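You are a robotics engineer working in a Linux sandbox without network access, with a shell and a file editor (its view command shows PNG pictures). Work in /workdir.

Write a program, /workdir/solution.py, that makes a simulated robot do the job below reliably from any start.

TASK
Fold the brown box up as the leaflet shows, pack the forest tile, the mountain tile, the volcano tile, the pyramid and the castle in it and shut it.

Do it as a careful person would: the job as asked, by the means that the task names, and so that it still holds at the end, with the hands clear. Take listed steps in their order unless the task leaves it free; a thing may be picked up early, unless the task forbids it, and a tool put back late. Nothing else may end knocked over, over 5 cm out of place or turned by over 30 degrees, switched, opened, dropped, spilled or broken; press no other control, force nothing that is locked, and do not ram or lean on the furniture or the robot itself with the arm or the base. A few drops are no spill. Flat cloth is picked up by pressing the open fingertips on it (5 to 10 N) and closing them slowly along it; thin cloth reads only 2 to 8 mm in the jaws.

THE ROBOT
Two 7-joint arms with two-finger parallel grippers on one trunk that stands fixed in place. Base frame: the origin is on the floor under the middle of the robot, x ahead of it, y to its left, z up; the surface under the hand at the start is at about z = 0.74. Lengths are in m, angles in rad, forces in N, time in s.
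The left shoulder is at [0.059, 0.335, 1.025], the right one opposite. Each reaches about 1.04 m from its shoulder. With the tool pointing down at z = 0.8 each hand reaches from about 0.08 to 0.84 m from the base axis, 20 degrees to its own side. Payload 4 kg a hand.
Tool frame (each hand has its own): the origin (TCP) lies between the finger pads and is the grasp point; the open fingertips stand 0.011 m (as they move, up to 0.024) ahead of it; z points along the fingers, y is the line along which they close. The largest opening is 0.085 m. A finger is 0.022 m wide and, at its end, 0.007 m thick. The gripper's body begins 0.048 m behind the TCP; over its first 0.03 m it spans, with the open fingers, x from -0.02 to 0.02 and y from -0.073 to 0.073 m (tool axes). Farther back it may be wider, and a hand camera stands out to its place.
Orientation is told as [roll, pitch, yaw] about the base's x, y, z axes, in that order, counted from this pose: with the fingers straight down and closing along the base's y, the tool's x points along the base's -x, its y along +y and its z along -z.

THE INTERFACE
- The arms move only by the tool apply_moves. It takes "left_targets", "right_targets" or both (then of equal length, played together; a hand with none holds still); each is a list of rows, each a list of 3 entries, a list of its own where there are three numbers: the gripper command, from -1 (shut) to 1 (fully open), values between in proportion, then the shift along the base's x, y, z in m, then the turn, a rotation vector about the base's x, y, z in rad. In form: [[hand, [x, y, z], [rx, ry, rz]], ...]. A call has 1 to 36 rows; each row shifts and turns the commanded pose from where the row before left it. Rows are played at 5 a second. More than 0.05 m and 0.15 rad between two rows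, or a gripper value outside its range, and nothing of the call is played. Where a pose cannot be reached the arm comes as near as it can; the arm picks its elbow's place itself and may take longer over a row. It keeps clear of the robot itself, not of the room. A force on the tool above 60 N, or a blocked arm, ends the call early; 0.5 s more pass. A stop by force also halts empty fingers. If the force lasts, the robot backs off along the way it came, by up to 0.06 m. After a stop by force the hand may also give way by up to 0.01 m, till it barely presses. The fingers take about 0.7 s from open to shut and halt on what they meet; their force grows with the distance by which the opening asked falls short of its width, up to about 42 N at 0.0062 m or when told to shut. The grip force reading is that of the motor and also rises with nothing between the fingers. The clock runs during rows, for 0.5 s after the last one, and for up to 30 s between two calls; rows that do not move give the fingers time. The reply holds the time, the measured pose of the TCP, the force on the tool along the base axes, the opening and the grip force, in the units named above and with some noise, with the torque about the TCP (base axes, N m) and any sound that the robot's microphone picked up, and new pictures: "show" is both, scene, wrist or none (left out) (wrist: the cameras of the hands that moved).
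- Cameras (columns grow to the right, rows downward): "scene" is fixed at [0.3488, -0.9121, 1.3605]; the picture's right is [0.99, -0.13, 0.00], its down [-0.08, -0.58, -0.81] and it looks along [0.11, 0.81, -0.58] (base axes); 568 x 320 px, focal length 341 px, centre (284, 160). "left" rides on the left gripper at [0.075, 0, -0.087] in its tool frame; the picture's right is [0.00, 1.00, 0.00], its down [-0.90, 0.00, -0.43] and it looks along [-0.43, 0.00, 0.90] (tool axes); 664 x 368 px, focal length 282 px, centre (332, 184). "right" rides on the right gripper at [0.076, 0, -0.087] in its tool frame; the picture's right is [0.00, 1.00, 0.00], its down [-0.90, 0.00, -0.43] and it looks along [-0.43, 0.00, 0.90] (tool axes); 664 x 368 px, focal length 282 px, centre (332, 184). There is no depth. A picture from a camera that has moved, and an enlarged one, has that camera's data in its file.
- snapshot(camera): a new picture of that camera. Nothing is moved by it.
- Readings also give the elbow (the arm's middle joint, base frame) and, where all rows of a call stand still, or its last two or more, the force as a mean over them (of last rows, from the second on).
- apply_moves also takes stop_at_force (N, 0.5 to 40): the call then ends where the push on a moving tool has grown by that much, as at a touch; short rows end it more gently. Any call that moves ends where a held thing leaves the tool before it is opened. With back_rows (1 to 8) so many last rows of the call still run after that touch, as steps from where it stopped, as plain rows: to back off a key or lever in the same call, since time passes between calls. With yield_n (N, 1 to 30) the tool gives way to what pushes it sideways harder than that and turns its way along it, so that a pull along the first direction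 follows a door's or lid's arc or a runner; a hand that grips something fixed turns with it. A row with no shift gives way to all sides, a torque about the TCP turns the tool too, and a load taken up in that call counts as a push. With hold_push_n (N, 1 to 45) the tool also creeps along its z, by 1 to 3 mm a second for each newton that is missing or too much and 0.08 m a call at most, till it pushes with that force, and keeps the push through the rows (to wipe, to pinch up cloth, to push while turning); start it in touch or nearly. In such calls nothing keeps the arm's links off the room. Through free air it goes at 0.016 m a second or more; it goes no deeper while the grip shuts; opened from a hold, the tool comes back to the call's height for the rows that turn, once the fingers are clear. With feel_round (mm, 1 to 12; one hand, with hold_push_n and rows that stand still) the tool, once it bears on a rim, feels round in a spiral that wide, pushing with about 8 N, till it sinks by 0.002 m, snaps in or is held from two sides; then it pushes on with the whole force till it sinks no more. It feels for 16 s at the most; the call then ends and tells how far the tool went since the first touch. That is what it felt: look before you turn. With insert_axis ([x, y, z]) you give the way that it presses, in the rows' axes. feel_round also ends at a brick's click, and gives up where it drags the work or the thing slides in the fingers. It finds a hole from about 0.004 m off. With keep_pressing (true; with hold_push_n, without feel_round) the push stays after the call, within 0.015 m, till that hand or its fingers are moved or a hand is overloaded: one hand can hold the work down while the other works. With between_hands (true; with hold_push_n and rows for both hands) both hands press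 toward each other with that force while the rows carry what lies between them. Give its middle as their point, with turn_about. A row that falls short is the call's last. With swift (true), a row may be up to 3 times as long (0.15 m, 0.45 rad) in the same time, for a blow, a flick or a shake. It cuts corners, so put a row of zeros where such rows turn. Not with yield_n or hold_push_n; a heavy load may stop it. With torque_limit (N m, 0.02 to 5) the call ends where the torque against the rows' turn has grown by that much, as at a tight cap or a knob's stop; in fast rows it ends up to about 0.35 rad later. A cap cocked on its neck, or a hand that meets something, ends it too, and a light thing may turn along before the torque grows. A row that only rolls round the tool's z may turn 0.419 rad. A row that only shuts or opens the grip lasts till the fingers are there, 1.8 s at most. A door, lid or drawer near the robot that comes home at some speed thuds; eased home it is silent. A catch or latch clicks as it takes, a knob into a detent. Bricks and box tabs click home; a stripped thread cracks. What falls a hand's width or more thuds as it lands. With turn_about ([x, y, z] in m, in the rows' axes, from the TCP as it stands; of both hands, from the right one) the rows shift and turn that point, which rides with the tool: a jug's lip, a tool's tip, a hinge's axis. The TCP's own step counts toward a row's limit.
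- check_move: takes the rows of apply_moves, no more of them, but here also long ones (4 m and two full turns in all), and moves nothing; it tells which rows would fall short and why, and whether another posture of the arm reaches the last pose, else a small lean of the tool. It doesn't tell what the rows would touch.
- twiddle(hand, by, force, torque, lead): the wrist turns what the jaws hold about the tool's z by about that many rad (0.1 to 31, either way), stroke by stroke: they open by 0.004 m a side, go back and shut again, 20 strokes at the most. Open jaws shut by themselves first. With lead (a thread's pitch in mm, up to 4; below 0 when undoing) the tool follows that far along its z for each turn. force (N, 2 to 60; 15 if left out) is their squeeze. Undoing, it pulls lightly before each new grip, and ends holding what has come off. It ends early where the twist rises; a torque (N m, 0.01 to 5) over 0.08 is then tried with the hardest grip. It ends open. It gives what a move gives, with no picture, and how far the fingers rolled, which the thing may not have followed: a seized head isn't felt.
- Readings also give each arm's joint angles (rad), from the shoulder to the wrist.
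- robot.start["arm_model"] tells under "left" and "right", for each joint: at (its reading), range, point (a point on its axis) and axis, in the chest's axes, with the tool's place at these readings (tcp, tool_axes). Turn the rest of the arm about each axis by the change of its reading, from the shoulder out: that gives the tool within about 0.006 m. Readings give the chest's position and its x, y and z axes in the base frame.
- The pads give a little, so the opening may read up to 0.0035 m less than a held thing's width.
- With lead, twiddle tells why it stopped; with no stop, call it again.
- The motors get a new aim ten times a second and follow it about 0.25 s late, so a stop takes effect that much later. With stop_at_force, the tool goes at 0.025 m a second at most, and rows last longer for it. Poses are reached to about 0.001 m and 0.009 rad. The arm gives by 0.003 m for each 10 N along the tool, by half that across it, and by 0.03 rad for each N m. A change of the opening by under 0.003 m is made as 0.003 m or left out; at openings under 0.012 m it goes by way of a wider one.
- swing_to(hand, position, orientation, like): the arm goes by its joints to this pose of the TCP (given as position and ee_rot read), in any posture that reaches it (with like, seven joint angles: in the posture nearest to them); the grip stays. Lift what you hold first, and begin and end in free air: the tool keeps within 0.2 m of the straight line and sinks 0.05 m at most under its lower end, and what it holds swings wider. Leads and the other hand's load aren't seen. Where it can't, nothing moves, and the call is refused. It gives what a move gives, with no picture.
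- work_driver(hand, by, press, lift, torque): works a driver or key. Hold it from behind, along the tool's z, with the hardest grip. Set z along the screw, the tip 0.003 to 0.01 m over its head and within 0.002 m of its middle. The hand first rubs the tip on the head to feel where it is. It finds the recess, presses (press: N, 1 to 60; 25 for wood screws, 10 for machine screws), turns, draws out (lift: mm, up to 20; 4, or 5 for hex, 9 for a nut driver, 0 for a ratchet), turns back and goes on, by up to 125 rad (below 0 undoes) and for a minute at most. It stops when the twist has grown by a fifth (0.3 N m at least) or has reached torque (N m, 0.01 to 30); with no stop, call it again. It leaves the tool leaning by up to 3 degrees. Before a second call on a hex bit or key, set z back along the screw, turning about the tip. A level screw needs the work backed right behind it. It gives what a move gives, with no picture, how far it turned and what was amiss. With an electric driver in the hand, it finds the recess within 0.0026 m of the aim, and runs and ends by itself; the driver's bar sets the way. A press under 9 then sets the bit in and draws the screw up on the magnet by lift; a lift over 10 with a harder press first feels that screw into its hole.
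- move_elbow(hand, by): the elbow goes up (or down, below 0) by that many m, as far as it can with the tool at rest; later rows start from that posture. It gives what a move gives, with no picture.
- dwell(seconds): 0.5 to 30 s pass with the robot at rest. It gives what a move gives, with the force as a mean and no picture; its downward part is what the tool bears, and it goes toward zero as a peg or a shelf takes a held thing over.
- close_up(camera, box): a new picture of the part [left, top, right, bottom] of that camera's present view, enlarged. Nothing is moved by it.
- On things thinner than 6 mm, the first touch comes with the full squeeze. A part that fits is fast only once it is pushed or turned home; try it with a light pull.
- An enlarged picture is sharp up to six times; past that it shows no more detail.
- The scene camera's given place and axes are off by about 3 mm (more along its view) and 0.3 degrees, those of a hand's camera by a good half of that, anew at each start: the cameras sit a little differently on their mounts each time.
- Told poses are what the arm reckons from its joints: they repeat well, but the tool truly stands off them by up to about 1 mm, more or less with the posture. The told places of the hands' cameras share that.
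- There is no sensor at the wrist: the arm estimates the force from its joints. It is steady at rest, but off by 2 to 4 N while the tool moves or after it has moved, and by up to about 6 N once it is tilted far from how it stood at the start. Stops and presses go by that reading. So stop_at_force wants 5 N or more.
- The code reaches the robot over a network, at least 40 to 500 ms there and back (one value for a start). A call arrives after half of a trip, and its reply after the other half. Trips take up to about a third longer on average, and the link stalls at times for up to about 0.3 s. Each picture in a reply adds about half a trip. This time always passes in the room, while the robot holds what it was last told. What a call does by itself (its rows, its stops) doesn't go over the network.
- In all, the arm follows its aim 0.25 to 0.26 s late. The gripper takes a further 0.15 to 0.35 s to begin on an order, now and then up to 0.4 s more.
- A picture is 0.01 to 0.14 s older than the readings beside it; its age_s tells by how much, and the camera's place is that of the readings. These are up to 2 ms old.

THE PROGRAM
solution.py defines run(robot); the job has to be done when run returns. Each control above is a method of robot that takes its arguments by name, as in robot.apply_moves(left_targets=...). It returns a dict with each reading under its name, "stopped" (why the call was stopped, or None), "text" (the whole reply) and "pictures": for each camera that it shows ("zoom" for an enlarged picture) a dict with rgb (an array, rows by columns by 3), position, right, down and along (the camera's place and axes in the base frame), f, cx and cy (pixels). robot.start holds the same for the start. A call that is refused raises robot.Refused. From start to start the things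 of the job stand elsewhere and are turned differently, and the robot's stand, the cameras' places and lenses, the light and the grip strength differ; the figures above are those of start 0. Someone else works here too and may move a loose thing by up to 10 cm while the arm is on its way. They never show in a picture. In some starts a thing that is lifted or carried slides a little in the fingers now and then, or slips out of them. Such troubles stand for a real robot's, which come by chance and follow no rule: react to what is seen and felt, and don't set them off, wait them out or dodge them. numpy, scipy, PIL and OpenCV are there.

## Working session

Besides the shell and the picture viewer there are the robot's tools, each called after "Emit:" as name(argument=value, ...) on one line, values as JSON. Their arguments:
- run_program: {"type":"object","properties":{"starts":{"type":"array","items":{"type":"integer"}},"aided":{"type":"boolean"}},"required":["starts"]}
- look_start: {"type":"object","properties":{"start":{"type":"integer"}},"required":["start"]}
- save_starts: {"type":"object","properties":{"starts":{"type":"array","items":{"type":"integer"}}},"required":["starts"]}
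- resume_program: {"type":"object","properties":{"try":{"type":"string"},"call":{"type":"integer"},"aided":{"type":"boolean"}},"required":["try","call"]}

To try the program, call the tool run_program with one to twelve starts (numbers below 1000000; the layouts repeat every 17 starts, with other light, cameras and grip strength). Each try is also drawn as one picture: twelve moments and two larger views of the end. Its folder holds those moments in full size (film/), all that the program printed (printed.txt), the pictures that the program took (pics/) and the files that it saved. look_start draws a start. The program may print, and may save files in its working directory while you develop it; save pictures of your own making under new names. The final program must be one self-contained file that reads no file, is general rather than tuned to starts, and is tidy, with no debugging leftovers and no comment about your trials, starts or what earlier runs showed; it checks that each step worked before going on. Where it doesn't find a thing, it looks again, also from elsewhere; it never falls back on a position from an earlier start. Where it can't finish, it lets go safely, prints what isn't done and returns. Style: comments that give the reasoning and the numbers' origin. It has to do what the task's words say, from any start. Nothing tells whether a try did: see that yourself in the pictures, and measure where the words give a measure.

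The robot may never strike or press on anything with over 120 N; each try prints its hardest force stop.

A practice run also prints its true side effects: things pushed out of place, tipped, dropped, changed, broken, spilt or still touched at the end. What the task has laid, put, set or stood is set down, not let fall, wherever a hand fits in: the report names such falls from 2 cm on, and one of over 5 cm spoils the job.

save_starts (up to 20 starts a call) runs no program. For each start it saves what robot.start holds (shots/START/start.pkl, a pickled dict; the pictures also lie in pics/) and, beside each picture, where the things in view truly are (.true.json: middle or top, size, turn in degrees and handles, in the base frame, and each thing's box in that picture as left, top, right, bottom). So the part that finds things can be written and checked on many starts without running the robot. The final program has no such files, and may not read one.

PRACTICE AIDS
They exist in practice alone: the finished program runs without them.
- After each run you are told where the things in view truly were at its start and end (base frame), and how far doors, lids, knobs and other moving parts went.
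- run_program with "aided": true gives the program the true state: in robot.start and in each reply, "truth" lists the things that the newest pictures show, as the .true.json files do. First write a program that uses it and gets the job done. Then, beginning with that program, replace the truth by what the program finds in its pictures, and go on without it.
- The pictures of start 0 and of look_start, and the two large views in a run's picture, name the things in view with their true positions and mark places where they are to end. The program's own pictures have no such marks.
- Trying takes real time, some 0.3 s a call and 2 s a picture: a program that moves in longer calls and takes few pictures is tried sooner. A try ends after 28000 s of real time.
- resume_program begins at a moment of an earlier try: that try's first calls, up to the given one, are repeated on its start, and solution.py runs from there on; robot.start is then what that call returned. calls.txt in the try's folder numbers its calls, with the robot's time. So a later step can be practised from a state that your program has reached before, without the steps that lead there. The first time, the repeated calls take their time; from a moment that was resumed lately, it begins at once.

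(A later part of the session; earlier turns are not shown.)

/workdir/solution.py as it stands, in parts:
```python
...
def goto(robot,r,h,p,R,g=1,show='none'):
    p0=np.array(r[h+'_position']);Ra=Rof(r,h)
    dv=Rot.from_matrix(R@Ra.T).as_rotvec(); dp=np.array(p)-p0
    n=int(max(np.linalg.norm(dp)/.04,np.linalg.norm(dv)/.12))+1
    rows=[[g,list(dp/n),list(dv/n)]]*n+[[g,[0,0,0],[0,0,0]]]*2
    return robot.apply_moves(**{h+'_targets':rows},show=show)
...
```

Emit:
run_program(starts=[0], aided=true)

```text
start 0: the program ran to its end; ended at 12 s after 17 calls; force stops 0; side effects: none; picture: runs/003_start0/film.png
truly, at the start (base frame, m): brown box middle [0.485, -0.185, 0.741], turned -180.0 degrees; forest tile middle [0.307, 0.087, 0.756], turned -167.0 degrees; brown box inside top [0.485, -0.186, 0.743], turned -180.0 degrees; mountain tile middle [0.39, 0.106, 0.756], turned -167.0 degrees; volcano tile middle [0.473, 0.124, 0.756], turned -167.0 degrees; pyramid middle [0.329, 0.174, 0.756], turned -167.0 degrees; castle middle [0.417, 0.193, 0.756], turned -167.0 degrees; brown box front wall middle [0.485, -0.078, 0.741], turned to -0.0 degrees (shut 90.0, open 0.0); brown box wall top middle [0.485, -0.051, 0.741], turned to -0.0 degrees (shut 90.0, open 0.0); flannel middle [0.576, 0.35, 0.756], its own corners [[0.692, 0.4, 0.741], [0.628, 0.317, 0.741], [0.498, 0.281, 0.741], [0.502, 0.431, 0.741]], 33% lying open; brown box right front ear middle [0.364, -0.078, 0.741], turned to -0.0 degrees (shut 90.0, open 0.0); brown box inner wall middle [0.485, -0.023, 0.741], turned to -0.0 degrees (shut 90.0, open 0.0); brown box right side middle [0.364, -0.185, 0.741], turned to 0.0 degrees (shut 90.0, open 0.0); tile board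 middle [0.382, 0.145, 0.743], turned -77.0 degrees; brown box left front ear middle [0.606, -0.077, 0.741], turned to -0.0 degrees (shut 90.0, open 0.0); brown box left side middle [0.606, -0.184, 0.741], turned to 0.0 degrees (shut 90.0, open 0.0)
truly, at the end (base frame, m): brown box middle [0.485, -0.185, 0.741], turned -180.0 degrees; forest tile middle [0.307, 0.087, 0.756], turned -167.0 degrees; brown box inside top [0.485, -0.186, 0.743], turned -180.0 degrees; mountain tile middle [0.39, 0.106, 0.756], turned -167.0 degrees; volcano tile middle [0.473, 0.124, 0.756], turned -167.0 degrees; pyramid middle [0.329, 0.174, 0.756], turned -167.0 degrees; castle middle [0.417, 0.193, 0.756], turned -167.0 degrees; box leaflet middle [0.749, -0.215, 0.873], turned -84.0 degrees; brown box front wall middle [0.485, -0.078, 0.741], turned to -0.0 degrees (shut 90.0, open 0.0); brown box left side middle [0.606, -0.184, 0.741], turned to 0.0 degrees (shut 90.0, open 0.0); flannel middle [0.576, 0.35, 0.756], its own corners [[0.692, 0.4, 0.741], [0.628, 0.317, 0.741], [0.498, 0.281, 0.741], [0.502, 0.431, 0.741]], 33% lying open; brown box wall top middle [0.485, -0.051, 0.741], turned to -0.0 degrees (shut 90.0, open 0.0); brown box left front ear middle [0.606, -0.077, 0.741], turned to -0.0 degrees (shut 90.0, open 0.0); brown box inner wall middle [0.485, -0.023, 0.741], turned to -0.0 degrees (shut 90.0, open 0.0); brown box back wall middle [0.485, -0.291, 0.741], turned to -0.0 degrees (shut 90.0, open 0.0); tile board middle [0.382, 0.145, 0.743], turned -77.0 degrees
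truly, parts that move: brown box front wall turns from 90 (shut) to 0 (open) degrees: -0 at the start, -0 to -0 on the way, -0 at the end; brown box wall top turns from 90 (shut) to 0 (open) degrees: -0 at the start, -0 to -0 on the way, -0 at the end; brown box right front ear turns from 90 (shut) to 0 (open) degrees: -0 at the start, -0 to -0 on the way, -0 at the end; brown box inner wall turns from 90 (shut) to 0 (open) degrees: -0 at the start, -0 to -0 on the way, -0 at the end; brown box right side turns from 90 (shut) to 0 (open) degrees: 0 at the start, 0 to 0 on the way, 0 at the end; brown box left front ear turns from 90 (shut) to 0 (open) degrees: -0 at the start, -0 to -0 on the way, -0 at the end; brown box left side turns from 90 (shut) to 0 (open) degrees: 0 at the start, 0 to 0 on the way, 0 at the end; brown box back wall turns from 90 (shut) to 0 (open) degrees: -0 at the start, -0 to -0 on the way, -0 at the end
.0, 0.0]}
{'name': 'brown box right side', 'centre': [0.364, -0.185, 0.741], 'moves': 'turns', 'axis': [0.0, 1.0, 0.0], 'pivot': [0.389, -0.185, 0.741], 'now': 0.0, 'shut_open': [90.0, 0.0]}
{'name': 'brown box right front ear', 'centre': [0.364, -0.078, 0.741], 'handles': [[0.368, -0.055, 0.741]], 'moves': 'turns', 'axis': [1.0, 0.0, 0.0], 'pivot': [0.363, -0.107, 0.741], 'now': -0.0, 'shut_open': [90.0, 0.0]}
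{'name': 'brown box inner wall', 'centre': [0.485, -0.023, 0.741], 'handles': [[0.485, -0.007, 0.741]], 'moves': 'turns', 'axis': [1.0, 0.0, 0.0], 'pivot': [0.485, -0.047, 0.741], 'now': -0.0, 'shut_open': [90.0, 0.0]}
{'name': 'brown box back wall', 'centre': [0.485, -0.291, 0.741], 'moves': 'turns', 'axis': [-1.0, 0.0, 0.0], 'pivot': [0.485, -0.266, 0.741], 'now': -0.0, 'shut_open': [90.0, 0.0]}
{'name': 'brown box left side', 'centre': [0.606, -0.184, 0.741], 'moves': 'turns', 'axis': [0.0, -1.0, 0.0], 'pivot': [0.582, -0.184, 0.741], 'now': 0.0, 'shut_open': [90.0, 0.0]}
{'name': 'brown box left front ear', 'centre': [0.606, -0.077, 0.741], 'handles': [[0.596, -0.054, 0.741]], 'moves': 'turns', 'axis': [1.0, 0.0, 0.0], 'pivot': [0.607, -0.106, 0.741], 'now': -0.0, 'shut_open': [90.0, 0.0]}
{'name': 'brown box right back ear', 'centre': [0.364, -0.291, 0.741], 'handles': [[0.369, -0.312, 0.741]], 'moves': 'turns', 'axis': [-1.0, 0.0, 0.0], 'pivot': [0.364, -0.263, 0.741], 'now': 0.0, 'shut_open': [90.0, 0.0]}
{'name': 'brown box lid', 'centre': [0.486, -0.392, 0.741], 'moves': 'turns', 'axis': [-1.0, 0.0, 0.0], 'pivot': [0.485, -0.315, 0.741], 'now': 0.0, 'shut_open': [90.0, 0.0]}
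{'name': 'brown box right lid wing', 'centre': [0.375, -0.396, 0.741], 'handles': [[0.361, -0.407, 0.741]], 'moves': 'turns', 'axis': [0.0, 1.0, 0.0], 'pivot': [0.394, -0.392, 0.741], 'now': 0.0, 'shut_open': [90.0, 0.0]}
{'name': 'brown box lid flap', 'centre': [0.486, -0.489, 0.741], 'handles': [[0.486, -0.501, 0.741]], 'moves': 'turns', 'axis': [-1.0, 0.0, 0.0], 'pivot': [0.486, -0.468, 0.741], 'now': 0.0, 'shut_open': [90.0, 0.0]}
{'name': 'brown box left lid wing', 'centre': [0.597, -0.395, 0.741], 'handles': [[0.611, -0.406, 0.741]], 'moves': 'turns', 'axis': [0.0, -1.0, 0.0], 'pivot': [0.578, -0.392, 0.741], 'now': 0.0, 'shut_open': [90.0, 0.0]}
{'name': 'brown box left back ear', 'centre': [0.606, -0.29, 0.741], 'handles': [[0.597, -0.311, 0.741]], 'moves': 'turns', 'axis': [-1.0, 0.0, 0.0], 'pivot': [0.607, -0.263, 0.741], 'now': 0.0, 'shut_open': [90.0, 0.0]}
```

```bash
cd /workdir; ls runs/003_start0 runs/003_start0/pics; cat > ortho.py <<'E'
import numpy as np, json, glob, cv2, sys
from PIL import Image
def load(f):
    c=json.load(open(f[:-4]+'.json')); c['rgb']=np.array(Image.open(f).convert('RGB')); return c
def proj(c,P):
    d=P-np.array(c['position']); z=d@np.array(c['along'])
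    return c['cx']+c['f']*(d@np.array(c['right']))/z, c['cy']+c['f']*(d@np.array(c['down']))/z
if __name__=='__main__':
    fs=sorted(glob.glob('runs/003_start0/pics/*zoom.png'))[:12]
    s=0.0003
    ys=np.arange(-0.53,0.02,s); xs=np.arange(0.32,0.65,s)
    Y,X=np.meshgrid(ys,xs); P=np.stack([X,Y,np.full_like(X,0.743)],-1)
    out=np.zeros(X.shape+(3,),np.uint8); best=np.full(X.shape,9.)
    for f in fs:
        c=load(f); u,v=proj(c,P); h,w=c['rgb'].shape[:2]
        ok=(u>0)&(u<w-1)&(v>0)&(v<h-1)
        im=cv2.remap(c['rgb'],(u-.5).astype('f4'),(v-.5).astype('f4'),cv2.INTER_LINEAR)
        d=np.abs(Y-c['position'][1])+(im.sum(-1)<60)*1
        m=ok&(d<best); out[m]=im[m]; best[m]=d[m]
    out=np.clip(out*1.5,0,255).astype('u1')
    for y in np.arange(-0.52,0.02,0.02):
        u=int((y-ys[0])/s); cv2.line(out,(u,0),(u,12),(255,255,0)); cv2.putText(out,'%d'%round((y+0.185)*1000),(u-15,25),0,0.4,(255,255,0))
    for x in np.arange(0.325,0.65,0.02):
        v=int((x-xs[0])/s); cv2.line(out,(0,v),(12,v),(255,255,0)); cv2.putText(out,'%d'%round((x-.485)*1000),(14,v+4),0,0.4,(255,255,0))
    Image.fromarray(out).save('pics/ortho.png')
E
python3 ortho.py
```

```text
runs/003_start0:
allt.json
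calls.txt
film
film.png
pics
printed.txt
solution.py

runs/003_start0/pics:
000_left.json
000_left.png
000_right.json
000_right.png
000_scene.json
000_scene.png
001_right.json
001_right.png
002_zoom.json
002_zoom.png
003_zoom.json
003_zoom.png
004_zoom.json
004_zoom.png
005_zoom.json
005_zoom.png
006_zoom.json
006_zoom.png
007_zoom.json
007_zoom.png
008_right.json
008_right.png
010_zoom.json
010_zoom.png
011_zoom.json
011_zoom.png
012_zoom.json
012_zoom.png
013_zoom.json
013_zoom.png
014_zoom.json
014_zoom.png
015_zoom.json
015_zoom.png
016_right.json
016_right.png
016_scene.json
016_scene.png
017_zoom.json
017_zoom.png
018_zoom.json
018_zoom.png
```

View /workdir/pics/ortho.png

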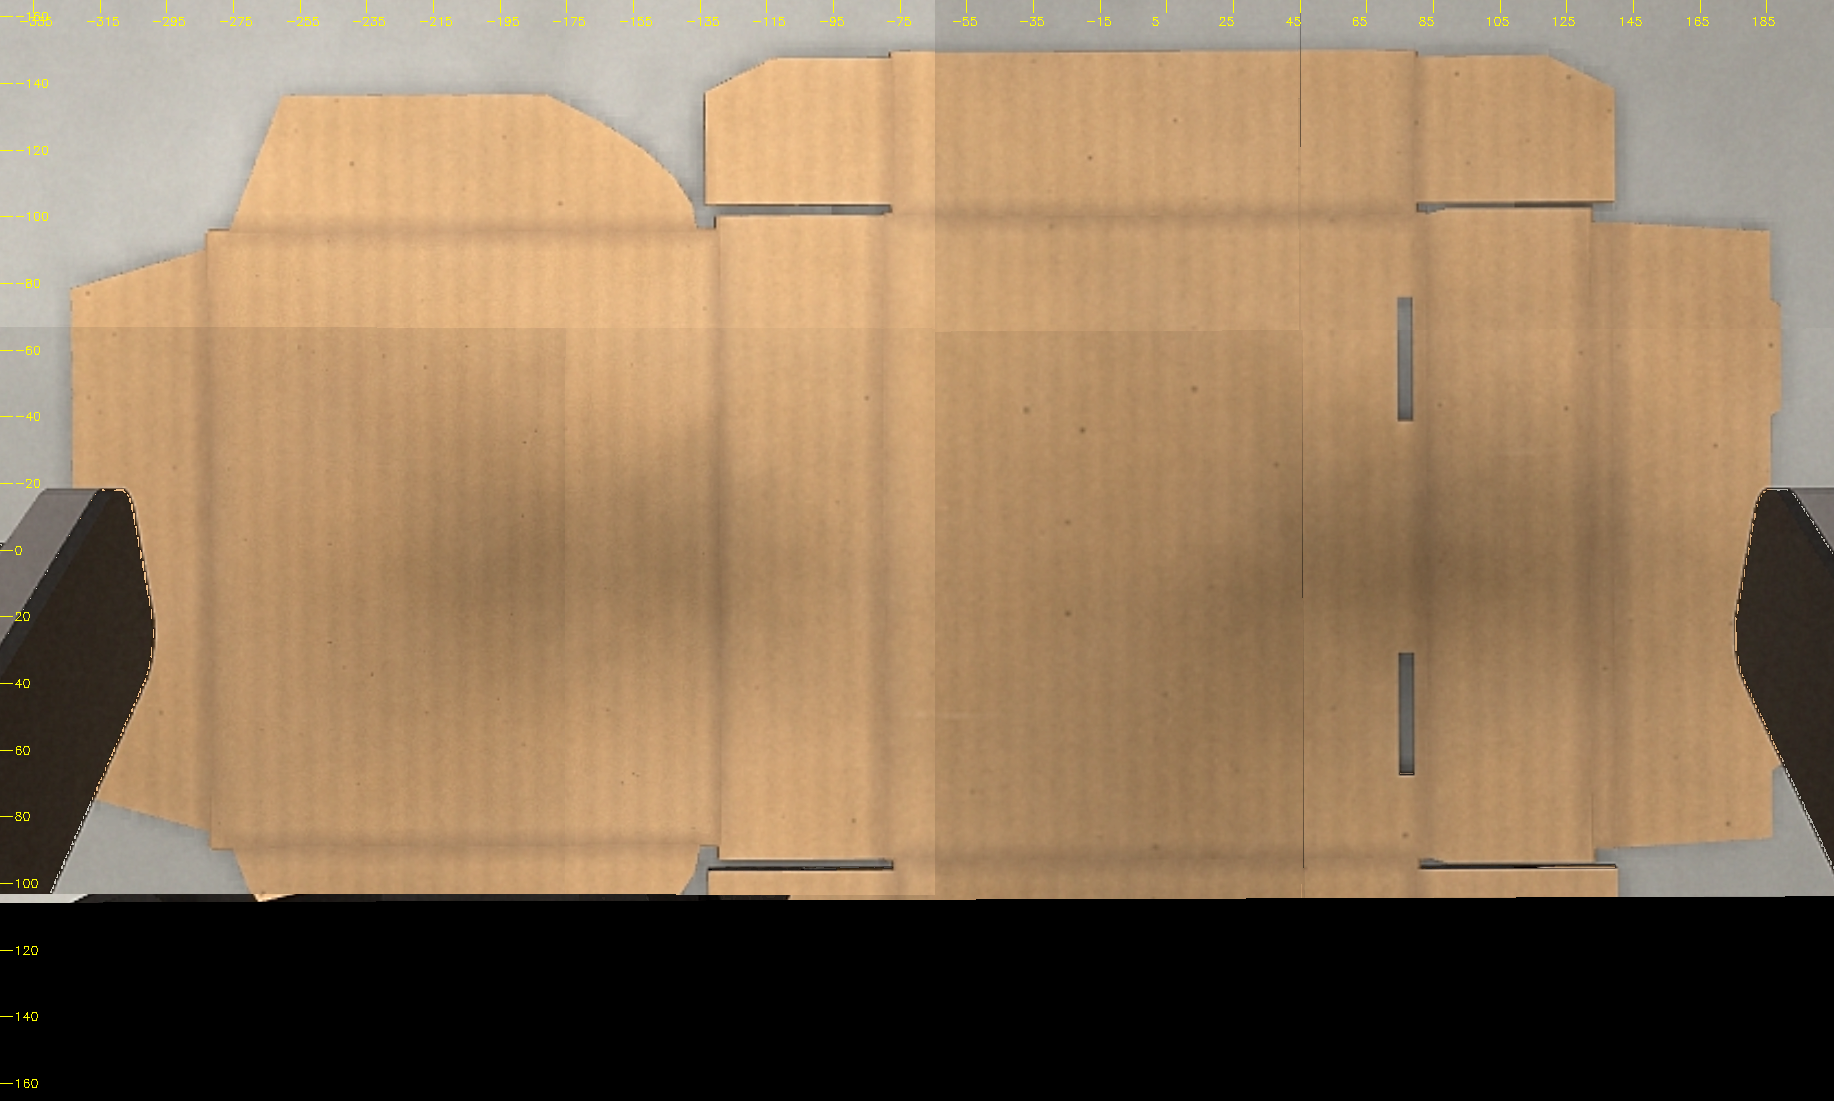

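View /workdir/runs/003_start0/film.png

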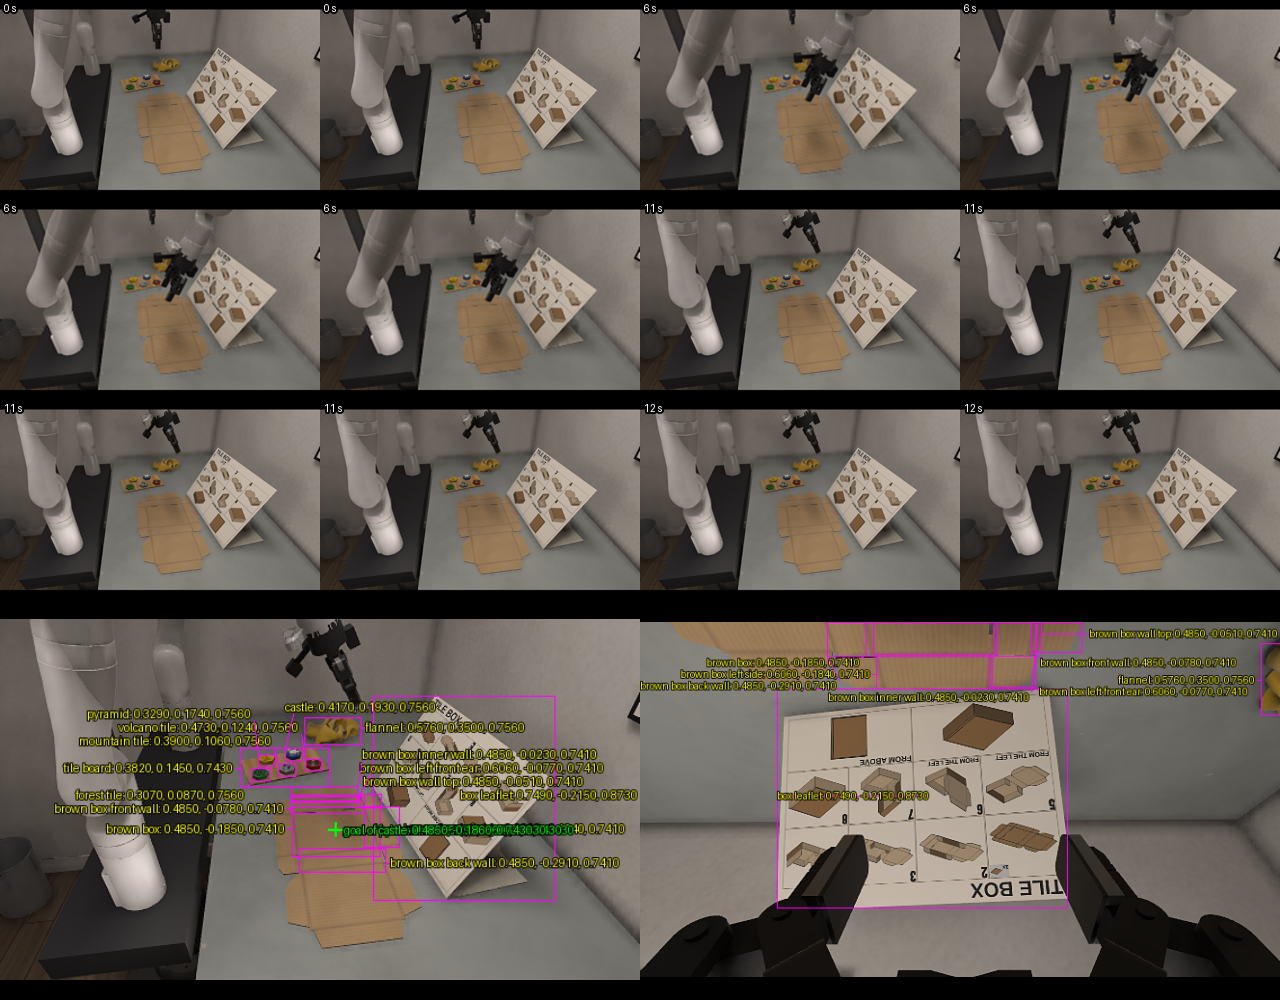

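```bash
cd /workdir; python3 -c "import mujoco; print(mujoco.__version__)"; grep leaflet runs/003_start0/printed.txt | head -3
mkdir -p dev; cat > dev/lib0.py <<'E'
import numpy as np, json
from scipy.spatial.transform import Rotation as Rot
np.set_printoptions(precision=1,suppress=True,linewidth=200)
R0=np.diag([-1.,1,-1])
D=np.pi/180
def rv(v): return Rot.from_rotvec(v).as_matrix()
def rz(a): return rv([0,0,a*D])
def rx(a): return rv([a*D,0,0])
def ry(a): return rv([0,a*D,0])
def tiplen(g):
    w=(g+1)/2*0.085
    return np.interp(w,[0,0.02,0.04,0.06,0.085],[0.024,0.0237,0.022,0.0187,0.011])
class Rig:
    def __init__(s,robot):
        s.robot=robot; s.r=robot.start; s.T={}
        s.g={h:s.r[h+'_gripper_width']/0.085*2-1 for h in('left','right')}
        s.g={h:(1 if g>0.95 else -1 if g<-0.95 else g) for h,g in s.g.items()}
        s.cmd={h:s.pose(h) for h in('left','right')}
        s.take(s.r)
    def take(s,r):
        s.r=r
        for t in r.get('truth') or []: s.T[t['name']]=t
        return r
    def frame(s):
        b=s.T['brown box']; s.o=np.array([b['centre'][0],b['centre'][1],0.740]); s.B=rz(b['yaw']+180)
    def pose(s,h):
        return np.array(s.r[h+'_position']),Rot.from_euler('xyz',s.r[h+'_ee_rot']).as_matrix()@R0
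    def W(s,p): return s.o+s.B@np.array(p,float)/1000
    def ori(s,yaw=0,lu=0,lv=0):
        "hand leans toward +u by lu, +v by lv (deg), yaw about own axis"
        a=np.array([np.tan(lu*D),np.tan(lv*D),1]);a/=np.linalg.norm(a)
        ax=np.cross([0,0,1],a);n=np.linalg.norm(ax)
        L=rv(ax/n*np.arccos(a[2])) if n>1e-9 else np.eye(3)
        return s.B@L@rz(yaw)@R0
    def P(s,p,R,g=-1,off=(0,0)):
        "tcp pose for the tip point p (box mm)"
        return (s.W(p)-R@np.array([off[0]/1000,off[1]/1000,tiplen(g)]),R,g)
    def rows(s,h,way,step,astep):
        p,R=s.cmd[h]; out=[]
        for (q,Q,g) in way:
            dv=Rot.from_matrix(Q@R.T).as_rotvec(); dp=q-p
            n=int(max(np.linalg.norm(dp)/step,np.linalg.norm(dv)/astep)-1e-9)+1
            n=max(n,1)
            out+=[[float(g),[float(x) for x in dp/n],[float(x) for x in dv/n]]]*n
            p,R=q,Q
        return out
    def go(s,left=None,right=None,step=0.04,astep=0.13,show='none',hold=1,**kw):
        ways={h:([w] if isinstance(w,tuple) else w) for h,w in(('left',left),('right',right)) if w is not None}
        rows={h:s.rows(h,w,step,astep) for h,w in ways.items()}
        n=max(len(r) for r in rows.values())+hold
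        for h in rows: rows[h]+= [[rows[h][-1][0],[0,0,0],[0,0,0]]]*(n-len(rows[h]))
        for i in range(0,n,36):
            r=s.take(s.robot.apply_moves(**{h+'_targets':rows[h][i:i+36] for h in rows},show=show if i+36>=n else 'none',**kw))
            if r['stopped']: break
        for h,w in ways.items():
            s.g[h]=w[-1][2]
            s.cmd[h]=s.pose(h) if (r['stopped'] or 'hold_push_n' in kw) else w[-1][:2]
        if r['stopped']: print('  STOP',r['stopped'])
        return r
    def tip(s,h):
        p,R=s.pose(h); g=s.r[h+'_gripper_width']/0.085*2-1
        return s.B.T@(p+R[:,2]*tiplen(g)-s.o)*1000
    def F(s,h): return s.B.T@np.array(s.r[h+'_ft_force'])
    def say(s,msg='',hands=('left','right')):
        o='%.0fs %s'%(s.r['t'],msg)
        for h in hands:
            o+=' | %s tip%s err%s F%s w%.0f'%(h[0],s.tip(h),s.B.T@(s.pose(h)[0]-s.cmd[h][0])*1000,s.F(h),s.r[h+'_gripper_width']*1000)
        print(o)
    def ang(s,msg=''):
        tr=s.r.get('truth') or []
        o=[('%s=%.0f'%(''.join(w[0] for w in t['name'].split()[2:]) if t['name']!='brown box lid' else 'lid',t['now'])) for t in tr if 'now' in t]
        b=[t for t in tr if t['name']=='brown box']
        print('   ANG',msg,' '.join(sorted(o)),(b[0]['centre'],b[0]['yaw'],b[0]['tilt']) if b else '')
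    def look(s,msg='',cam='scene'):
        s.take(s.robot.snapshot(camera=cam)); s.ang(msg)
E
cat > dev/e1.py <<'E'
def run(robot):
    s=Rig(robot); s.frame()
    RL=s.ori(0,0,25); RR=s.ori(0,-5,-20)
    s.go(left=s.P([40,40,150],RL),right=s.P([-165,-20,150],RR)); s.say('above')
    s.go(left=s.P([40,40,15],RL),right=s.P([-165,-20,15],RR)); s.say('low')
    r=s.go(left=s.P([40,40,-5],RL),stop_at_force=8); s.say('touchL'); print(r['text'])
    r=s.go(right=s.P([-165,-20,-5],RR),stop_at_force=6); s.say('touchR')
    zt=s.tip('right')[2]
    r=s.go(left=(*s.cmd['left'],-1),hold=5,hold_push_n=25,keep_pressing=True); s.say('press'); print(r['text'])
    s.go(right=s.P([-165,-20,zt+1.5],RR)); s.say('up')
    r=s.go(right=s.P([-150,-20,zt+1.5],RR),stop_at_force=5,show='both'); s.say('edge'); s.ang()
    u=s.tip('right')[0]
    for k in range(1,6):
        s.go(right=s.P([u+0.1*k*k+0.3,-20,zt+1.5+3*k],RR),show='scene'); s.say('lift',['right']); s.ang()
    for u in (-140,-130,-120,-112):
        s.go(right=s.P([u,-20,28],RR),show='scene',step=0.01); s.say('push',['right']); s.ang()
    s.go(right=s.P([-160,-20,28],RR),show='both',step=0.01); s.say('release',['right']); s.ang()
    s.take(robot.dwell(seconds=10)); s.look('10 s later')
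E
cat > b.sh <<'E'
#!/bin/bash
cd /workdir; cat "$@" > solution.py; python3 -m py_compile solution.py && echo ok
E
chmod +x b.sh; ./b.sh dev/lib0.py dev/e1.py
```

```text
3.10.0
ok
```

Emit:
run_program(starts=[0], aided=true)

```text
start 0: the program ran to its end; ended at 39 s after 19 calls; force stops 0; side effects: tile box is still touched; picture: runs/004_start0/film.png
truly, at the start (base frame, m): brown box middle [0.485, -0.185, 0.741], turned -180.0 degrees; forest tile middle [0.307, 0.087, 0.756], turned -167.0 degrees; brown box inside top [0.485, -0.186, 0.743], turned -180.0 degrees; mountain tile middle [0.39, 0.106, 0.756], turned -167.0 degrees; volcano tile middle [0.473, 0.124, 0.756], turned -167.0 degrees; pyramid middle [0.329, 0.174, 0.756], turned -167.0 degrees; castle middle [0.417, 0.193, 0.756], turned -167.0 degrees; brown box front wall middle [0.485, -0.078, 0.741], turned to -0.0 degrees (shut 90.0, open 0.0); brown box wall top middle [0.485, -0.051, 0.741], turned to -0.0 degrees (shut 90.0, open 0.0); flannel middle [0.576, 0.35, 0.756], its own corners [[0.692, 0.4, 0.741], [0.628, 0.317, 0.741], [0.498, 0.281, 0.741], [0.502, 0.431, 0.741]], 33% lying open; brown box right front ear middle [0.364, -0.078, 0.741], turned to -0.0 degrees (shut 90.0, open 0.0); brown box inner wall middle [0.485, -0.023, 0.741], turned to -0.0 degrees (shut 90.0, open 0.0); brown box right side middle [0.364, -0.185, 0.741], turned to 0.0 degrees (shut 90.0, open 0.0); tile board middle [0.382, 0.145, 0.743], turned -77.0 degrees; brown box left front ear middle [0.606, -0.077, 0.741], turned to -0.0 degrees (shut 90.0, open 0.0); brown box left side middle [0.606, -0.184, 0.741], turned to 0.0 degrees (shut 90.0, open 0.0)
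truly, at the end (base frame, m): brown box middle [0.489, -0.192, 0.741], turned 180.0 degrees; forest tile middle [0.307, 0.087, 0.756], turned -167.0 degrees; brown box inside top [0.489, -0.194, 0.743], turned 180.0 degrees; mountain tile middle [0.39, 0.106, 0.756], turned -167.0 degrees; volcano tile middle [0.473, 0.124, 0.756], turned -167.0 degrees; pyramid middle [0.329, 0.174, 0.756], turned -167.0 degrees; castle middle [0.417, 0.193, 0.756], turned -167.0 degrees; brown box right side middle [0.368, -0.192, 0.742], turned to 0.1 degrees (shut 90.0, open 0.0); brown box front wall middle [0.489, -0.086, 0.742], turned to 0.0 degrees (shut 90.0, open 0.0); brown box wall top middle [0.489, -0.058, 0.742], turned to -0.0 degrees (shut 90.0, open 0.0); brown box left side middle [0.61, -0.192, 0.742], turned to 0.1 degrees (shut 90.0, open 0.0); brown box left front ear middle [0.61, -0.085, 0.742], turned to 0.0 degrees (shut 90.0, open 0.0); brown box right back ear middle [0.368, -0.298, 0.742], turned to 0.1 degrees (shut 90.0, open 0.0); brown box inner wall middle [0.489, -0.031, 0.742], turned to -0.0 degrees (shut 90.0, open 0.0); brown box right front ear middle [0.368, -0.085, 0.742], turned to 0.0 degrees (shut 90.0, open 0.0); brown box back wall middle [0.489, -0.299, 0.741], turned to 0.0 degrees (shut 90.0, open 0.0)
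truly, parts that move: brown box front wall turns from 90 (shut) to 0 (open) degrees: -0 at the start, -0 to -0 on the way, 0 at the end; brown box wall top turns from 90 (shut) to 0 (open) degrees: -0 at the start, -0 to -0 on the way, -0 at the end; brown box right front ear turns from 90 (shut) to 0 (open) degrees: -0 at the start, -0 to -0 on the way, 0 at the end; brown box inner wall turns from 90 (shut) to 0 (open) degrees: -0 at the start, -0 to -0 on the way, -0 at the end; brown box right side turns from 90 (shut) to 0 (open) degrees: 0 at the start, 0 to 0.1 on the way, 0.1 at the end; brown box left front ear turns from 90 (shut) to 0 (open) degrees: -0 at the start, -0 to -0 on the way, 0 at the end; brown box left side turns from 90 (shut) to 0 (open) degrees: 0 at the start, 0 to 0.1 on the way, 0.1 at the end; brown box right back ear turns from 90 (shut) to 0 (open) degrees: 0 at the start, 0 to 0.1 on the way, 0.1 at the end
 0.0, 0.0005], [0.0, 1.0, -0.0003], [-0.0005, 0.0003, 1.0]]
13s up | l tip[42.8 33.   3.1] err[ 0.1 -0.1  0. ] F[ 0.9  9.3 24. ] w0 | r tip[-162.5  -19.8    2.3] err[ 2.5  0.2 -1.4] F[-0.2 -0.8 -0.1] w0
  STOP stopped in row 2 (right hand): the force on the tool changed by as much as was asked; the commanded pose now lies on the row's line, as far along as the tool got
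14s edge | l tip[43.7 32.1  3. ] err[ 0.9 -0.9 -0.1] F[ 1.4  7.  22.4] w0 | r tip[-153.   -19.5    2.8] err[0. 0. 0.] F[-1.  -1.2 -0.8] w0
   ANG  bw=0 fw=0 iw=-0 lbe=0 lfe=0 ls=0 rbe=0 rfe=0 rs=0 wt=-0 ([0.489, -0.191, 0.741], 180.0, 0)
16s lift | r tip[-152.9  -20.5    6.6] err[-0.3 -0.5 -0.1] F[ 0.2 -1.  -1.9] w0
   ANG  bw=0 fw=0 iw=-0 lbe=0 lfe=0 ls=0 rbe=0 rfe=0 rs=0 wt=-0 ([0.489, -0.191, 0.741], 180.0, 0)
17s lift | r tip[-152.5  -20.1    9.2] err[-0.2 -0.1 -0.5] F[-0.7 -1.2 -1.9] w0
   ANG  bw=0 fw=0 iw=-0 lbe=0 lfe=0 ls=0 rbe=0 rfe=0 rs=0 wt=-0 ([0.489, -0.191, 0.741], 180.0, 0)
18s lift | r tip[-152.2  -19.9   12.4] err[-0.4  0.1 -0.3] F[-0.8 -0.5 -1.9] w0
   ANG  bw=0 fw=0 iw=-0 lbe=0 lfe=0 ls=0 rbe=0 rfe=0 rs=0 wt=-0 ([0.489, -0.191, 0.741], 180.0, 0)
20s lift | r tip[-151.2  -19.8   15.1] err[-0.1  0.2 -0.6] F[-0.7  0.3 -1. ] w0
   ANG  bw=0 fw=0 iw=-0 lbe=0 lfe=0 ls=0 rbe=0 rfe=0 rs=0 wt=-0 ([0.489, -0.192, 0.741], 180.0, 0)
21s lift | r tip[-150.3  -20.5   18.7] err[-0.1 -0.5 -0. ] F[-0.2  1.6 -0.9] w0
   ANG  bw=0 fw=0 iw=-0 lbe=0 lfe=0 ls=0 rbe=0 rfe=0 rs=0 wt=-0 ([0.489, -0.192, 0.741], 180.0, 0)
22s push | r tip[-140.9  -20.4   27.8] err[-0.9 -0.4 -0.2] F[-0.4  1.9 -0.1] w0
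   ANG  bw=0 fw=0 iw=-0 lbe=0 lfe=0 ls=0 rbe=0 rfe=0 rs=0 wt=-0 ([0.489, -0.192, 0.741], 180.0, 0)
23s push | r tip[-130.7  -20.    28.2] err[-0.7 -0.   0.2] F[-0.5  0.9  0.2] w0
   ANG  bw=0 fw=0 iw=-0 lbe=0 lfe=0 ls=0 rbe=0 rfe=0 rs=0 wt=-0 ([0.489, -0.192, 0.741], 180.0, 0)
25s push | r tip[-120.8  -19.7   27.5] err[-0.8  0.3 -0.5] F[-1.5 -0.1  0. ] w0
   ANG  bw=0 fw=0 iw=-0 lbe=0 lfe=0 ls=0 rbe=0 rfe=0 rs=0 wt=-0 ([0.489, -0.192, 0.741], 180.0, 0)
26s push | r tip[-112.7  -19.4   27.3] err[-0.7  0.6 -0.7] F[-0.6 -0.3 -0.8] w0
   ANG  bw=0 fw=0 iw=-0 lbe=0 lfe=0 ls=0 rbe=0 rfe=0 rs=0 wt=-0 ([0.489, -0.192, 0.741], 180.0, 0)
28s release | r tip[-159.8  -20.1   28.2] err[ 0.2 -0.1  0.2] F[-0.7 -0.5 -1.5] w0
   ANG  bw=0 fw=0 iw=-0 lfe=0 ls=0 rbe=0 rfe=0 rs=0 wt=-0 ([0.489, -0.192, 0.741], 180.0, 0)
   ANG 10 s later bw=0 fw=0 iw=-0 lfe=0 ls=0 rbe=0 rfe=0 rs=0 wt=-0 ([0.489, -0.192, 0.741], 180.0, 0)
```

```bash
cd /workdir; cat $(ls -d runs/* | tail -1)/printed.txt | grep -v -e joint -e elbow -e chest | cut -c1-330
```

```text
4s above | l tip[ 40.4  40.1 149.7] err[ 0.4  0.1 -0.3] F[1.7 1.1 0.9] w0 | r tip[-164.7  -19.8  149.4] err[ 0.3  0.2 -0.6] F[-1.4  0.5 -2.2] w0
7s low | l tip[40.  40.1 14.5] err[ 0.   0.1 -0.5] F[ 3.3 -1.1  0.6] w0 | r tip[-164.   -20.3   14.6] err[ 1.1 -0.3 -0.4] F[-1.  -0.1 -0.7] w0
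  STOP stopped in row 1 (left hand): the force on the tool changed by as much as was asked; the commanded pose now lies on the row's line, as far along as the tool got
8s touchL | l tip[40.8 40.   4.4] err[0. 0. 0.] F[0.3 2.2 1.7] w0 | r tip[-163.9  -20.3   14.7] err[ 1.2 -0.3 -0.3] F[-0.8  0.1 -0.8] w0
t: 8.5
left_position: [0.5258, -0.1349, 0.7662]
left_ee_rot: [-0.436, 0.0, 0.002]
left_ft_force: [0.3, 2.2, 1.7]
left_ft_torque: [-0.32, 0.24, 0.09]
left_gripper_width: 0.0
left_gripper_force: 33.2
right_position: [0.3192, -0.2135, 0.7772]
right_ee_rot: [0.352, -0.08, -0.014]
right_ft_force: [-0.8, 0.1, -0.8]
right_ft_torque: [-0.08, -0.07, -0.08]
right_gripper_width: 0.0
right_gripper_force: 23.3
stopped in row 1 (left hand): the force on the tool changed by as much as was asked; the commanded pose now lies on the row's line, as far along as the tool got
  STOP stopped in row 1 (right hand): the force on the tool changed by as much as was asked; the commanded pose now lies on the row's line, as far along as the tool got
10s touchR | l tip[39.7 40.1  4.5] err[-1.1  0.1  0.1] F[ 0.6 -1.1  0.9] w0 | r tip[-162.1  -20.1    2.2] err[0. 0. 0.] F[-0.1 -1.1  1.1] w0
12s press | l tip[42.7 33.1  3.1] err[0. 0. 0.] F[ 0.9  9.5 23.9] w0 | r tip[-162.5  -19.8    2.2] err[-0.5  0.3  0. ] F[-0.2 -1.   0. ] w0
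t: 12.0
left_position: [0.5275, -0.1416, 0.7648]
left_ee_rot: [-0.445, -0.009, 0.002]
left_ft_force: [0.9, 9.5, 23.9]
left_mean force: [1.21, 6.74, 17.26]
left_still pressing with: 25
left_ft_torque: [-0.39, 0.97, -0.28]
left_gripper_width: 0.0
left_gripper_force: 33.0
right_position: [0.3205, -0.213, 0.7647]
right_ee_rot: [0.351, -0.082, -0.014]
right_ft_force: [-0.2, -1.0, 0.0]
right_mean force: [-0.24, -0.93, 0.08]
right_ft_torque: [-0.08, -0.08, -0.09]
right_gripper_width: 0.0
right_gripper_force: 23.8
13s up | l tip[42.8 33.   3.1] err[ 0.1 -0.1  0. ] F[ 0.9  9.3 24. ] w0 | r tip[-162.5  -19.8    2.3] err[ 2.5  0.2 -1.4] F[-0.2 -0.8 -0.1] w0
  STOP stopped in row 2 (right hand): the force on the tool changed by as much as was asked; the commanded pose now lies on the row's line, as far along as the tool got
14s edge | l tip[43.7 32.1  3. ] err[ 0.9 -0.9 -0.1] F[ 1.4  7.  22.4] w0 | r tip[-153.   -19.5    2.8] err[0. 0. 0.] F[-1.  -1.2 -0.8] w0
   ANG  bw=0 fw=0 iw=-0 lbe=0 lfe=0 ls=0 rbe=0 rfe=0 rs=0 wt=-0 ([0.489, -0.191, 0.741], 180.0, 0)
16s lift | r tip[-152.9  -20.5    6.6] err[-0.3 -0.5 -0.1] F[ 0.2 -1.  -1.9] w0
   ANG  bw=0 fw=0 iw=-0 lbe=0 lfe=0 ls=0 rbe=0 rfe=0 rs=0 wt=-0 ([0.489, -0.191, 0.741], 180.0, 0)
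17s lift | r tip[-152.5  -20.1    9.2] err[-0.2 -0.1 -0.5] F[-0.7 -1.2 -1.9] w0
   ANG  bw=0 fw=0 iw=-0 lbe=0 lfe=0 ls=0 rbe=0 rfe=0 rs=0 wt=-0 ([0.489, -0.191, 0.741], 180.0, 0)
18s lift | r tip[-152.2  -19.9   12.4] err[-0.4  0.1 -0.3] F[-0.8 -0.5 -1.9] w0
   ANG  bw=0 fw=0 iw=-0 lbe=0 lfe=0 ls=0 rbe=0 rfe=0 rs=0 wt=-0 ([0.489, -0.191, 0.741], 180.0, 0)
20s lift | r tip[-151.2  -19.8   15.1] err[-0.1  0.2 -0.6] F[-0.7  0.3 -1. ] w0
   ANG  bw=0 fw=0 iw=-0 lbe=0 lfe=0 ls=0 rbe=0 rfe=0 rs=0 wt=-0 ([0.489, -0.192, 0.741], 180.0, 0)
21s lift | r tip[-150.3  -20.5   18.7] err[-0.1 -0.5 -0. ] F[-0.2  1.6 -0.9] w0
   ANG  bw=0 fw=0 iw=-0 lbe=0 lfe=0 ls=0 rbe=0 rfe=0 rs=0 wt=-0 ([0.489, -0.192, 0.741], 180.0, 0)
22s push | r tip[-140.9  -20.4   27.8] err[-0.9 -0.4 -0.2] F[-0.4  1.9 -0.1] w0
   ANG  bw=0 fw=0 iw=-0 lbe=0 lfe=0 ls=0 rbe=0 rfe=0 rs=0 wt=-0 ([0.489, -0.192, 0.741], 180.0, 0)
23s push | r tip[-130.7  -20.    28.2] err[-0.7 -0.   0.2] F[-0.5  0.9  0.2] w0
   ANG  bw=0 fw=0 iw=-0 lbe=0 lfe=0 ls=0 rbe=0 rfe=0 rs=0 wt=-0 ([0.489, -0.192, 0.741], 180.0, 0)
25s push | r tip[-120.8  -19.7   27.5] err[-0.8  0.3 -0.5] F[-1.5 -0.1  0. ] w0
   ANG  bw=0 fw=0 iw=-0 lbe=0 lfe=0 ls=0 rbe=0 rfe=0 rs=0 wt=-0 ([0.489, -0.192, 0.741], 180.0, 0)
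26s push | r tip[-112.7  -19.4   27.3] err[-0.7  0.6 -0.7] F[-0.6 -0.3 -0.8] w0
   ANG  bw=0 fw=0 iw=-0 lbe=0 lfe=0 ls=0 rbe=0 rfe=0 rs=0 wt=-0 ([0.489, -0.192, 0.741], 180.0, 0)
28s release | r tip[-159.8  -20.1   28.2] err[ 0.2 -0.1  0.2] F[-0.7 -0.5 -1.5] w0
   ANG  bw=0 fw=0 iw=-0 lfe=0 ls=0 rbe=0 rfe=0 rs=0 wt=-0 ([0.489, -0.192, 0.741], 180.0, 0)
   ANG 10 s later bw=0 fw=0 iw=-0 lfe=0 ls=0 rbe=0 rfe=0 rs=0 wt=-0 ([0.489, -0.192, 0.741], 180.0, 0)
```

```bash
cd /workdir; cat > dev/e1.py <<'E'
def run(robot):
    s=Rig(robot); s.frame()
    RL=s.ori(0,0,10); RR=s.ori(0,-5,0)
    s.go(left=s.P([50,50,150],RL),right=s.P([-165,-20,150],RR))
    s.go(left=s.P([50,50,15],RL),right=s.P([-165,-20,15],RR)); s.say('low')
    s.go(left=s.P([50,50,-3],RL),right=s.P([-165,-20,1],RR),step=0.006,hold=2); s.say('press')
    s.go(right=s.P([-157,-20,1],RR),step=0.004); s.say('edge0')
    s.go(right=s.P([-153,-20,1],RR),step=0.002); s.say('edge')
    for k in range(1,4):
        s.go(right=s.P([-153+0.3*k*k,-20,1+4*k],RR),step=0.002,show='scene'); s.say('lift',['right']); s.ang()
    for u in (-135,-120,-109.5):
        s.go(right=s.P([u,-20,25],RR),show='scene',step=0.005); s.say('push',['right']); s.ang()
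    s.go(right=s.P([-160,-20,25],RR),show='both',step=0.01); s.say('release',['right']); s.ang()
    s.take(robot.dwell(seconds=10)); s.look('10 s later')
E
./b.sh dev/lib0.py dev/e1.py
```

```text
ok
```

Emit:
run_program(starts=[0], aided=true)

```text
start 0: the program ran to its end; ended at 33 s after 14 calls; force stops 0; side effects: tile box is still touched; picture: runs/005_start0/film.png
truly, at the start (base frame, m): brown box middle [0.485, -0.185, 0.741], turned -180.0 degrees; forest tile middle [0.307, 0.087, 0.756], turned -167.0 degrees; brown box inside top [0.485, -0.186, 0.743], turned -180.0 degrees; mountain tile middle [0.39, 0.106, 0.756], turned -167.0 degrees; volcano tile middle [0.473, 0.124, 0.756], turned -167.0 degrees; pyramid middle [0.329, 0.174, 0.756], turned -167.0 degrees; castle middle [0.417, 0.193, 0.756], turned -167.0 degrees; brown box front wall middle [0.485, -0.078, 0.741], turned to -0.0 degrees (shut 90.0, open 0.0); brown box wall top middle [0.485, -0.051, 0.741], turned to -0.0 degrees (shut 90.0, open 0.0); flannel middle [0.576, 0.35, 0.756], its own corners [[0.692, 0.4, 0.741], [0.628, 0.317, 0.741], [0.498, 0.281, 0.741], [0.502, 0.431, 0.741]], 33% lying open; brown box right front ear middle [0.364, -0.078, 0.741], turned to -0.0 degrees (shut 90.0, open 0.0); brown box inner wall middle [0.485, -0.023, 0.741], turned to -0.0 degrees (shut 90.0, open 0.0); brown box right side middle [0.364, -0.185, 0.741], turned to 0.0 degrees (shut 90.0, open 0.0); tile board middle [0.382, 0.145, 0.743], turned -77.0 degrees; brown box left front ear middle [0.606, -0.077, 0.741], turned to -0.0 degrees (shut 90.0, open 0.0); brown box left side middle [0.606, -0.184, 0.741], turned to 0.0 degrees (shut 90.0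, open 0.0)
truly, at the end (base frame, m): brown box middle [0.487, -0.185, 0.741], turned -179.0 degrees; brown box inside top [0.487, -0.187, 0.743], turned -179.0 degrees; mountain tile middle [0.39, 0.106, 0.756], turned -167.0 degrees; volcano tile middle [0.473, 0.124, 0.756], turned -167.0 degrees; pyramid middle [0.329, 0.174, 0.756], turned -167.0 degrees; castle middle [0.417, 0.193, 0.756], turned -167.0 degrees; brown box right side middle [0.366, -0.187, 0.742], turned to 1.1 degrees (shut 90.0, open 0.0); brown box front wall middle [0.486, -0.079, 0.741], turned to 0.0 degrees (shut 90.0, open 0.0); brown box left side middle [0.608, -0.184, 0.741], turned to 0.0 degrees (shut 90.0, open 0.0); brown box left front ear middle [0.607, -0.077, 0.742], turned to 0.0 degrees (shut 90.0, open 0.0); brown box wall top middle [0.486, -0.051, 0.742], turned to -0.0 degrees (shut 90.0, open 0.0); brown box right back ear middle [0.367, -0.292, 0.742], turned to 0.0 degrees (shut 90.0, open 0.0); brown box inner wall middle [0.485, -0.024, 0.742], turned to -0.0 degrees (shut 90.0, open 0.0); brown box right front ear middle [0.365, -0.079, 0.742], turned to 0.0 degrees (shut 90.0, open 0.0); brown box back wall middle [0.488, -0.292, 0.741], turned to 0.0 degrees (shut 90.0, open 0.0); brown box left back ear middle [0.609, -0.29, 0.742], turned to 0.0 degrees (shut 90.0, open 0.0)
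truly, parts that move: brown box front wall turns from 90 (shut) to 0 (open) degrees: -0 at the start, -0 to -0 on the way, 0 at the end; brown box wall top turns from 90 (shut) to 0 (open) degrees: -0 at the start, -0 to -0 on the way, -0 at the end; brown box right front ear turns from 90 (shut) to 0 (open) degrees: -0 at the start, -0 to -0 on the way, 0 at the end; brown box inner wall turns from 90 (shut) to 0 (open) degrees: -0 at the start, -0 to -0 on the way, -0 at the end; brown box right side turns from 90 (shut) to 0 (open) degrees: 0 at the start, 0 to 1.1 on the way, 1.1 at the end; brown box left front ear turns from 90 (shut) to 0 (open) degrees: -0 at the start, -0 to -0 on the way, 0 at the end; brown box left side turns from 90 (shut) to 0 (open) degrees: 0 at the start, 0 to 0 on the way, 0 at the end; brown box right back ear turns from 90 (shut) to 0 (open) degrees: 0 at the start, 0 to 0 on the way, 0 at the end
5s low | l tip[49.6 49.8 14.8] err[-0.4 -0.2 -0.2] F[0.6 0.3 1. ] w0 | r tip[-165.   -20.4   14.7] err[-0.  -0.4 -0.3] F[-3.  -1.7 -1.8] w0
7s press | l tip[50.2 49.1  3. ] err[ 0.2 -0.9  6. ] F[-2.1  2.2 10.2] w0 | r tip[-165.1  -20.6    1. ] err[-0.1 -0.6 -0. ] F[-1.3  0.8 -1.7] w0
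8s edge0 | l tip[50.2 49.1  3. ] err[ 0.2 -0.9  6. ] F[-2.   2.1 10.1] w0 | r tip[-156.5  -20.4    1.4] err[ 0.5 -0.4  0.4] F[-2.1  0.1 -2.9] w0
9s edge | l tip[51.2 48.9  3.1] err[ 1.1 -1.1  6.1] F[-0.2  1.5 10. ] w0 | r tip[-154.7  -21.2    1. ] err[-1.6 -1.2 -0. ] F[-5.2 -0.4 -2.2] w0
11s lift | r tip[-152.   -20.4    4.7] err[ 0.7 -0.4 -0.3] F[-1.9  0.6 -3.5] w0
   ANG  bw=0 fw=0 iw=-0 lfe=0 ls=0 rbe=0 rfe=0 rs=1 wt=-0 ([0.487, -0.185, 0.741], -179.0, 0)
12s lift | r tip[-151.5  -19.7    9.1] err[0.2 0.3 0.1] F[-1.1  0.2 -2.5] w0
   ANG  bw=0 fw=0 iw=-0 lfe=0 ls=0 rbe=0 rfe=0 rs=1 wt=-0 ([0.487, -0.185, 0.741], -179.0, 0)
14s lift | r tip[-149.6  -20.4   12.5] err[ 0.6 -0.4 -0.5] F[-0.9 -0.5 -1.9] w0
   ANG  bw=0 fw=0 iw=-0 lfe=0 ls=0 rbe=0 rfe=0 rs=1 wt=-0 ([0.487, -0.185, 0.741], -179.0, 0)
16s push | r tip[-135.2  -20.7   24.8] err[-0.3 -0.7 -0.2] F[ 0.2 -1.1 -2.8] w0
   ANG  bw=0 fw=0 iw=-0 lfe=0 ls=0 rbe=0 rfe=0 rs=1 wt=-0 ([0.487, -0.185, 0.741], -179.0, 0)
18s push | r tip[-120.2  -20.3   25.1] err[-0.2 -0.3  0.1] F[-0.7 -0.4 -2.2] w0
   ANG  bw=0 fw=0 iw=-0 lfe=0 ls=0 rbe=0 rfe=0 rs=1 wt=-0 ([0.487, -0.185, 0.741], -179.0, 0)
19s push | r tip[-109.8  -20.6   24.6] err[-0.3 -0.6 -0.4] F[-1.3  1.1 -1.4] w0
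   ANG  bw=0 fw=0 iw=-0 lfe=0 ls=0 rbe=0 rfe=0 rs=1 wt=-0 ([0.487, -0.185, 0.741], -179.0, 0)
21s release | r tip[-159.3  -20.7   25.3] err[ 0.6 -0.7  0.3] F[-0.4  0.  -1.4] w0
   ANG  bw=0 fw=0 iw=-0 lbe=0 lfe=0 ls=0 rbe=0 rfe=0 rs=1 wt=-0 ([0.487, -0.185, 0.741], -179.0, 0)
   ANG 10 s later bw=0 fw=0 iw=-0 lbe=0 lfe=0 ls=0 rbe=0 rfe=0 rs=1 wt=-0 ([0.487, -0.185, 0.741], -179.0, 0)
```

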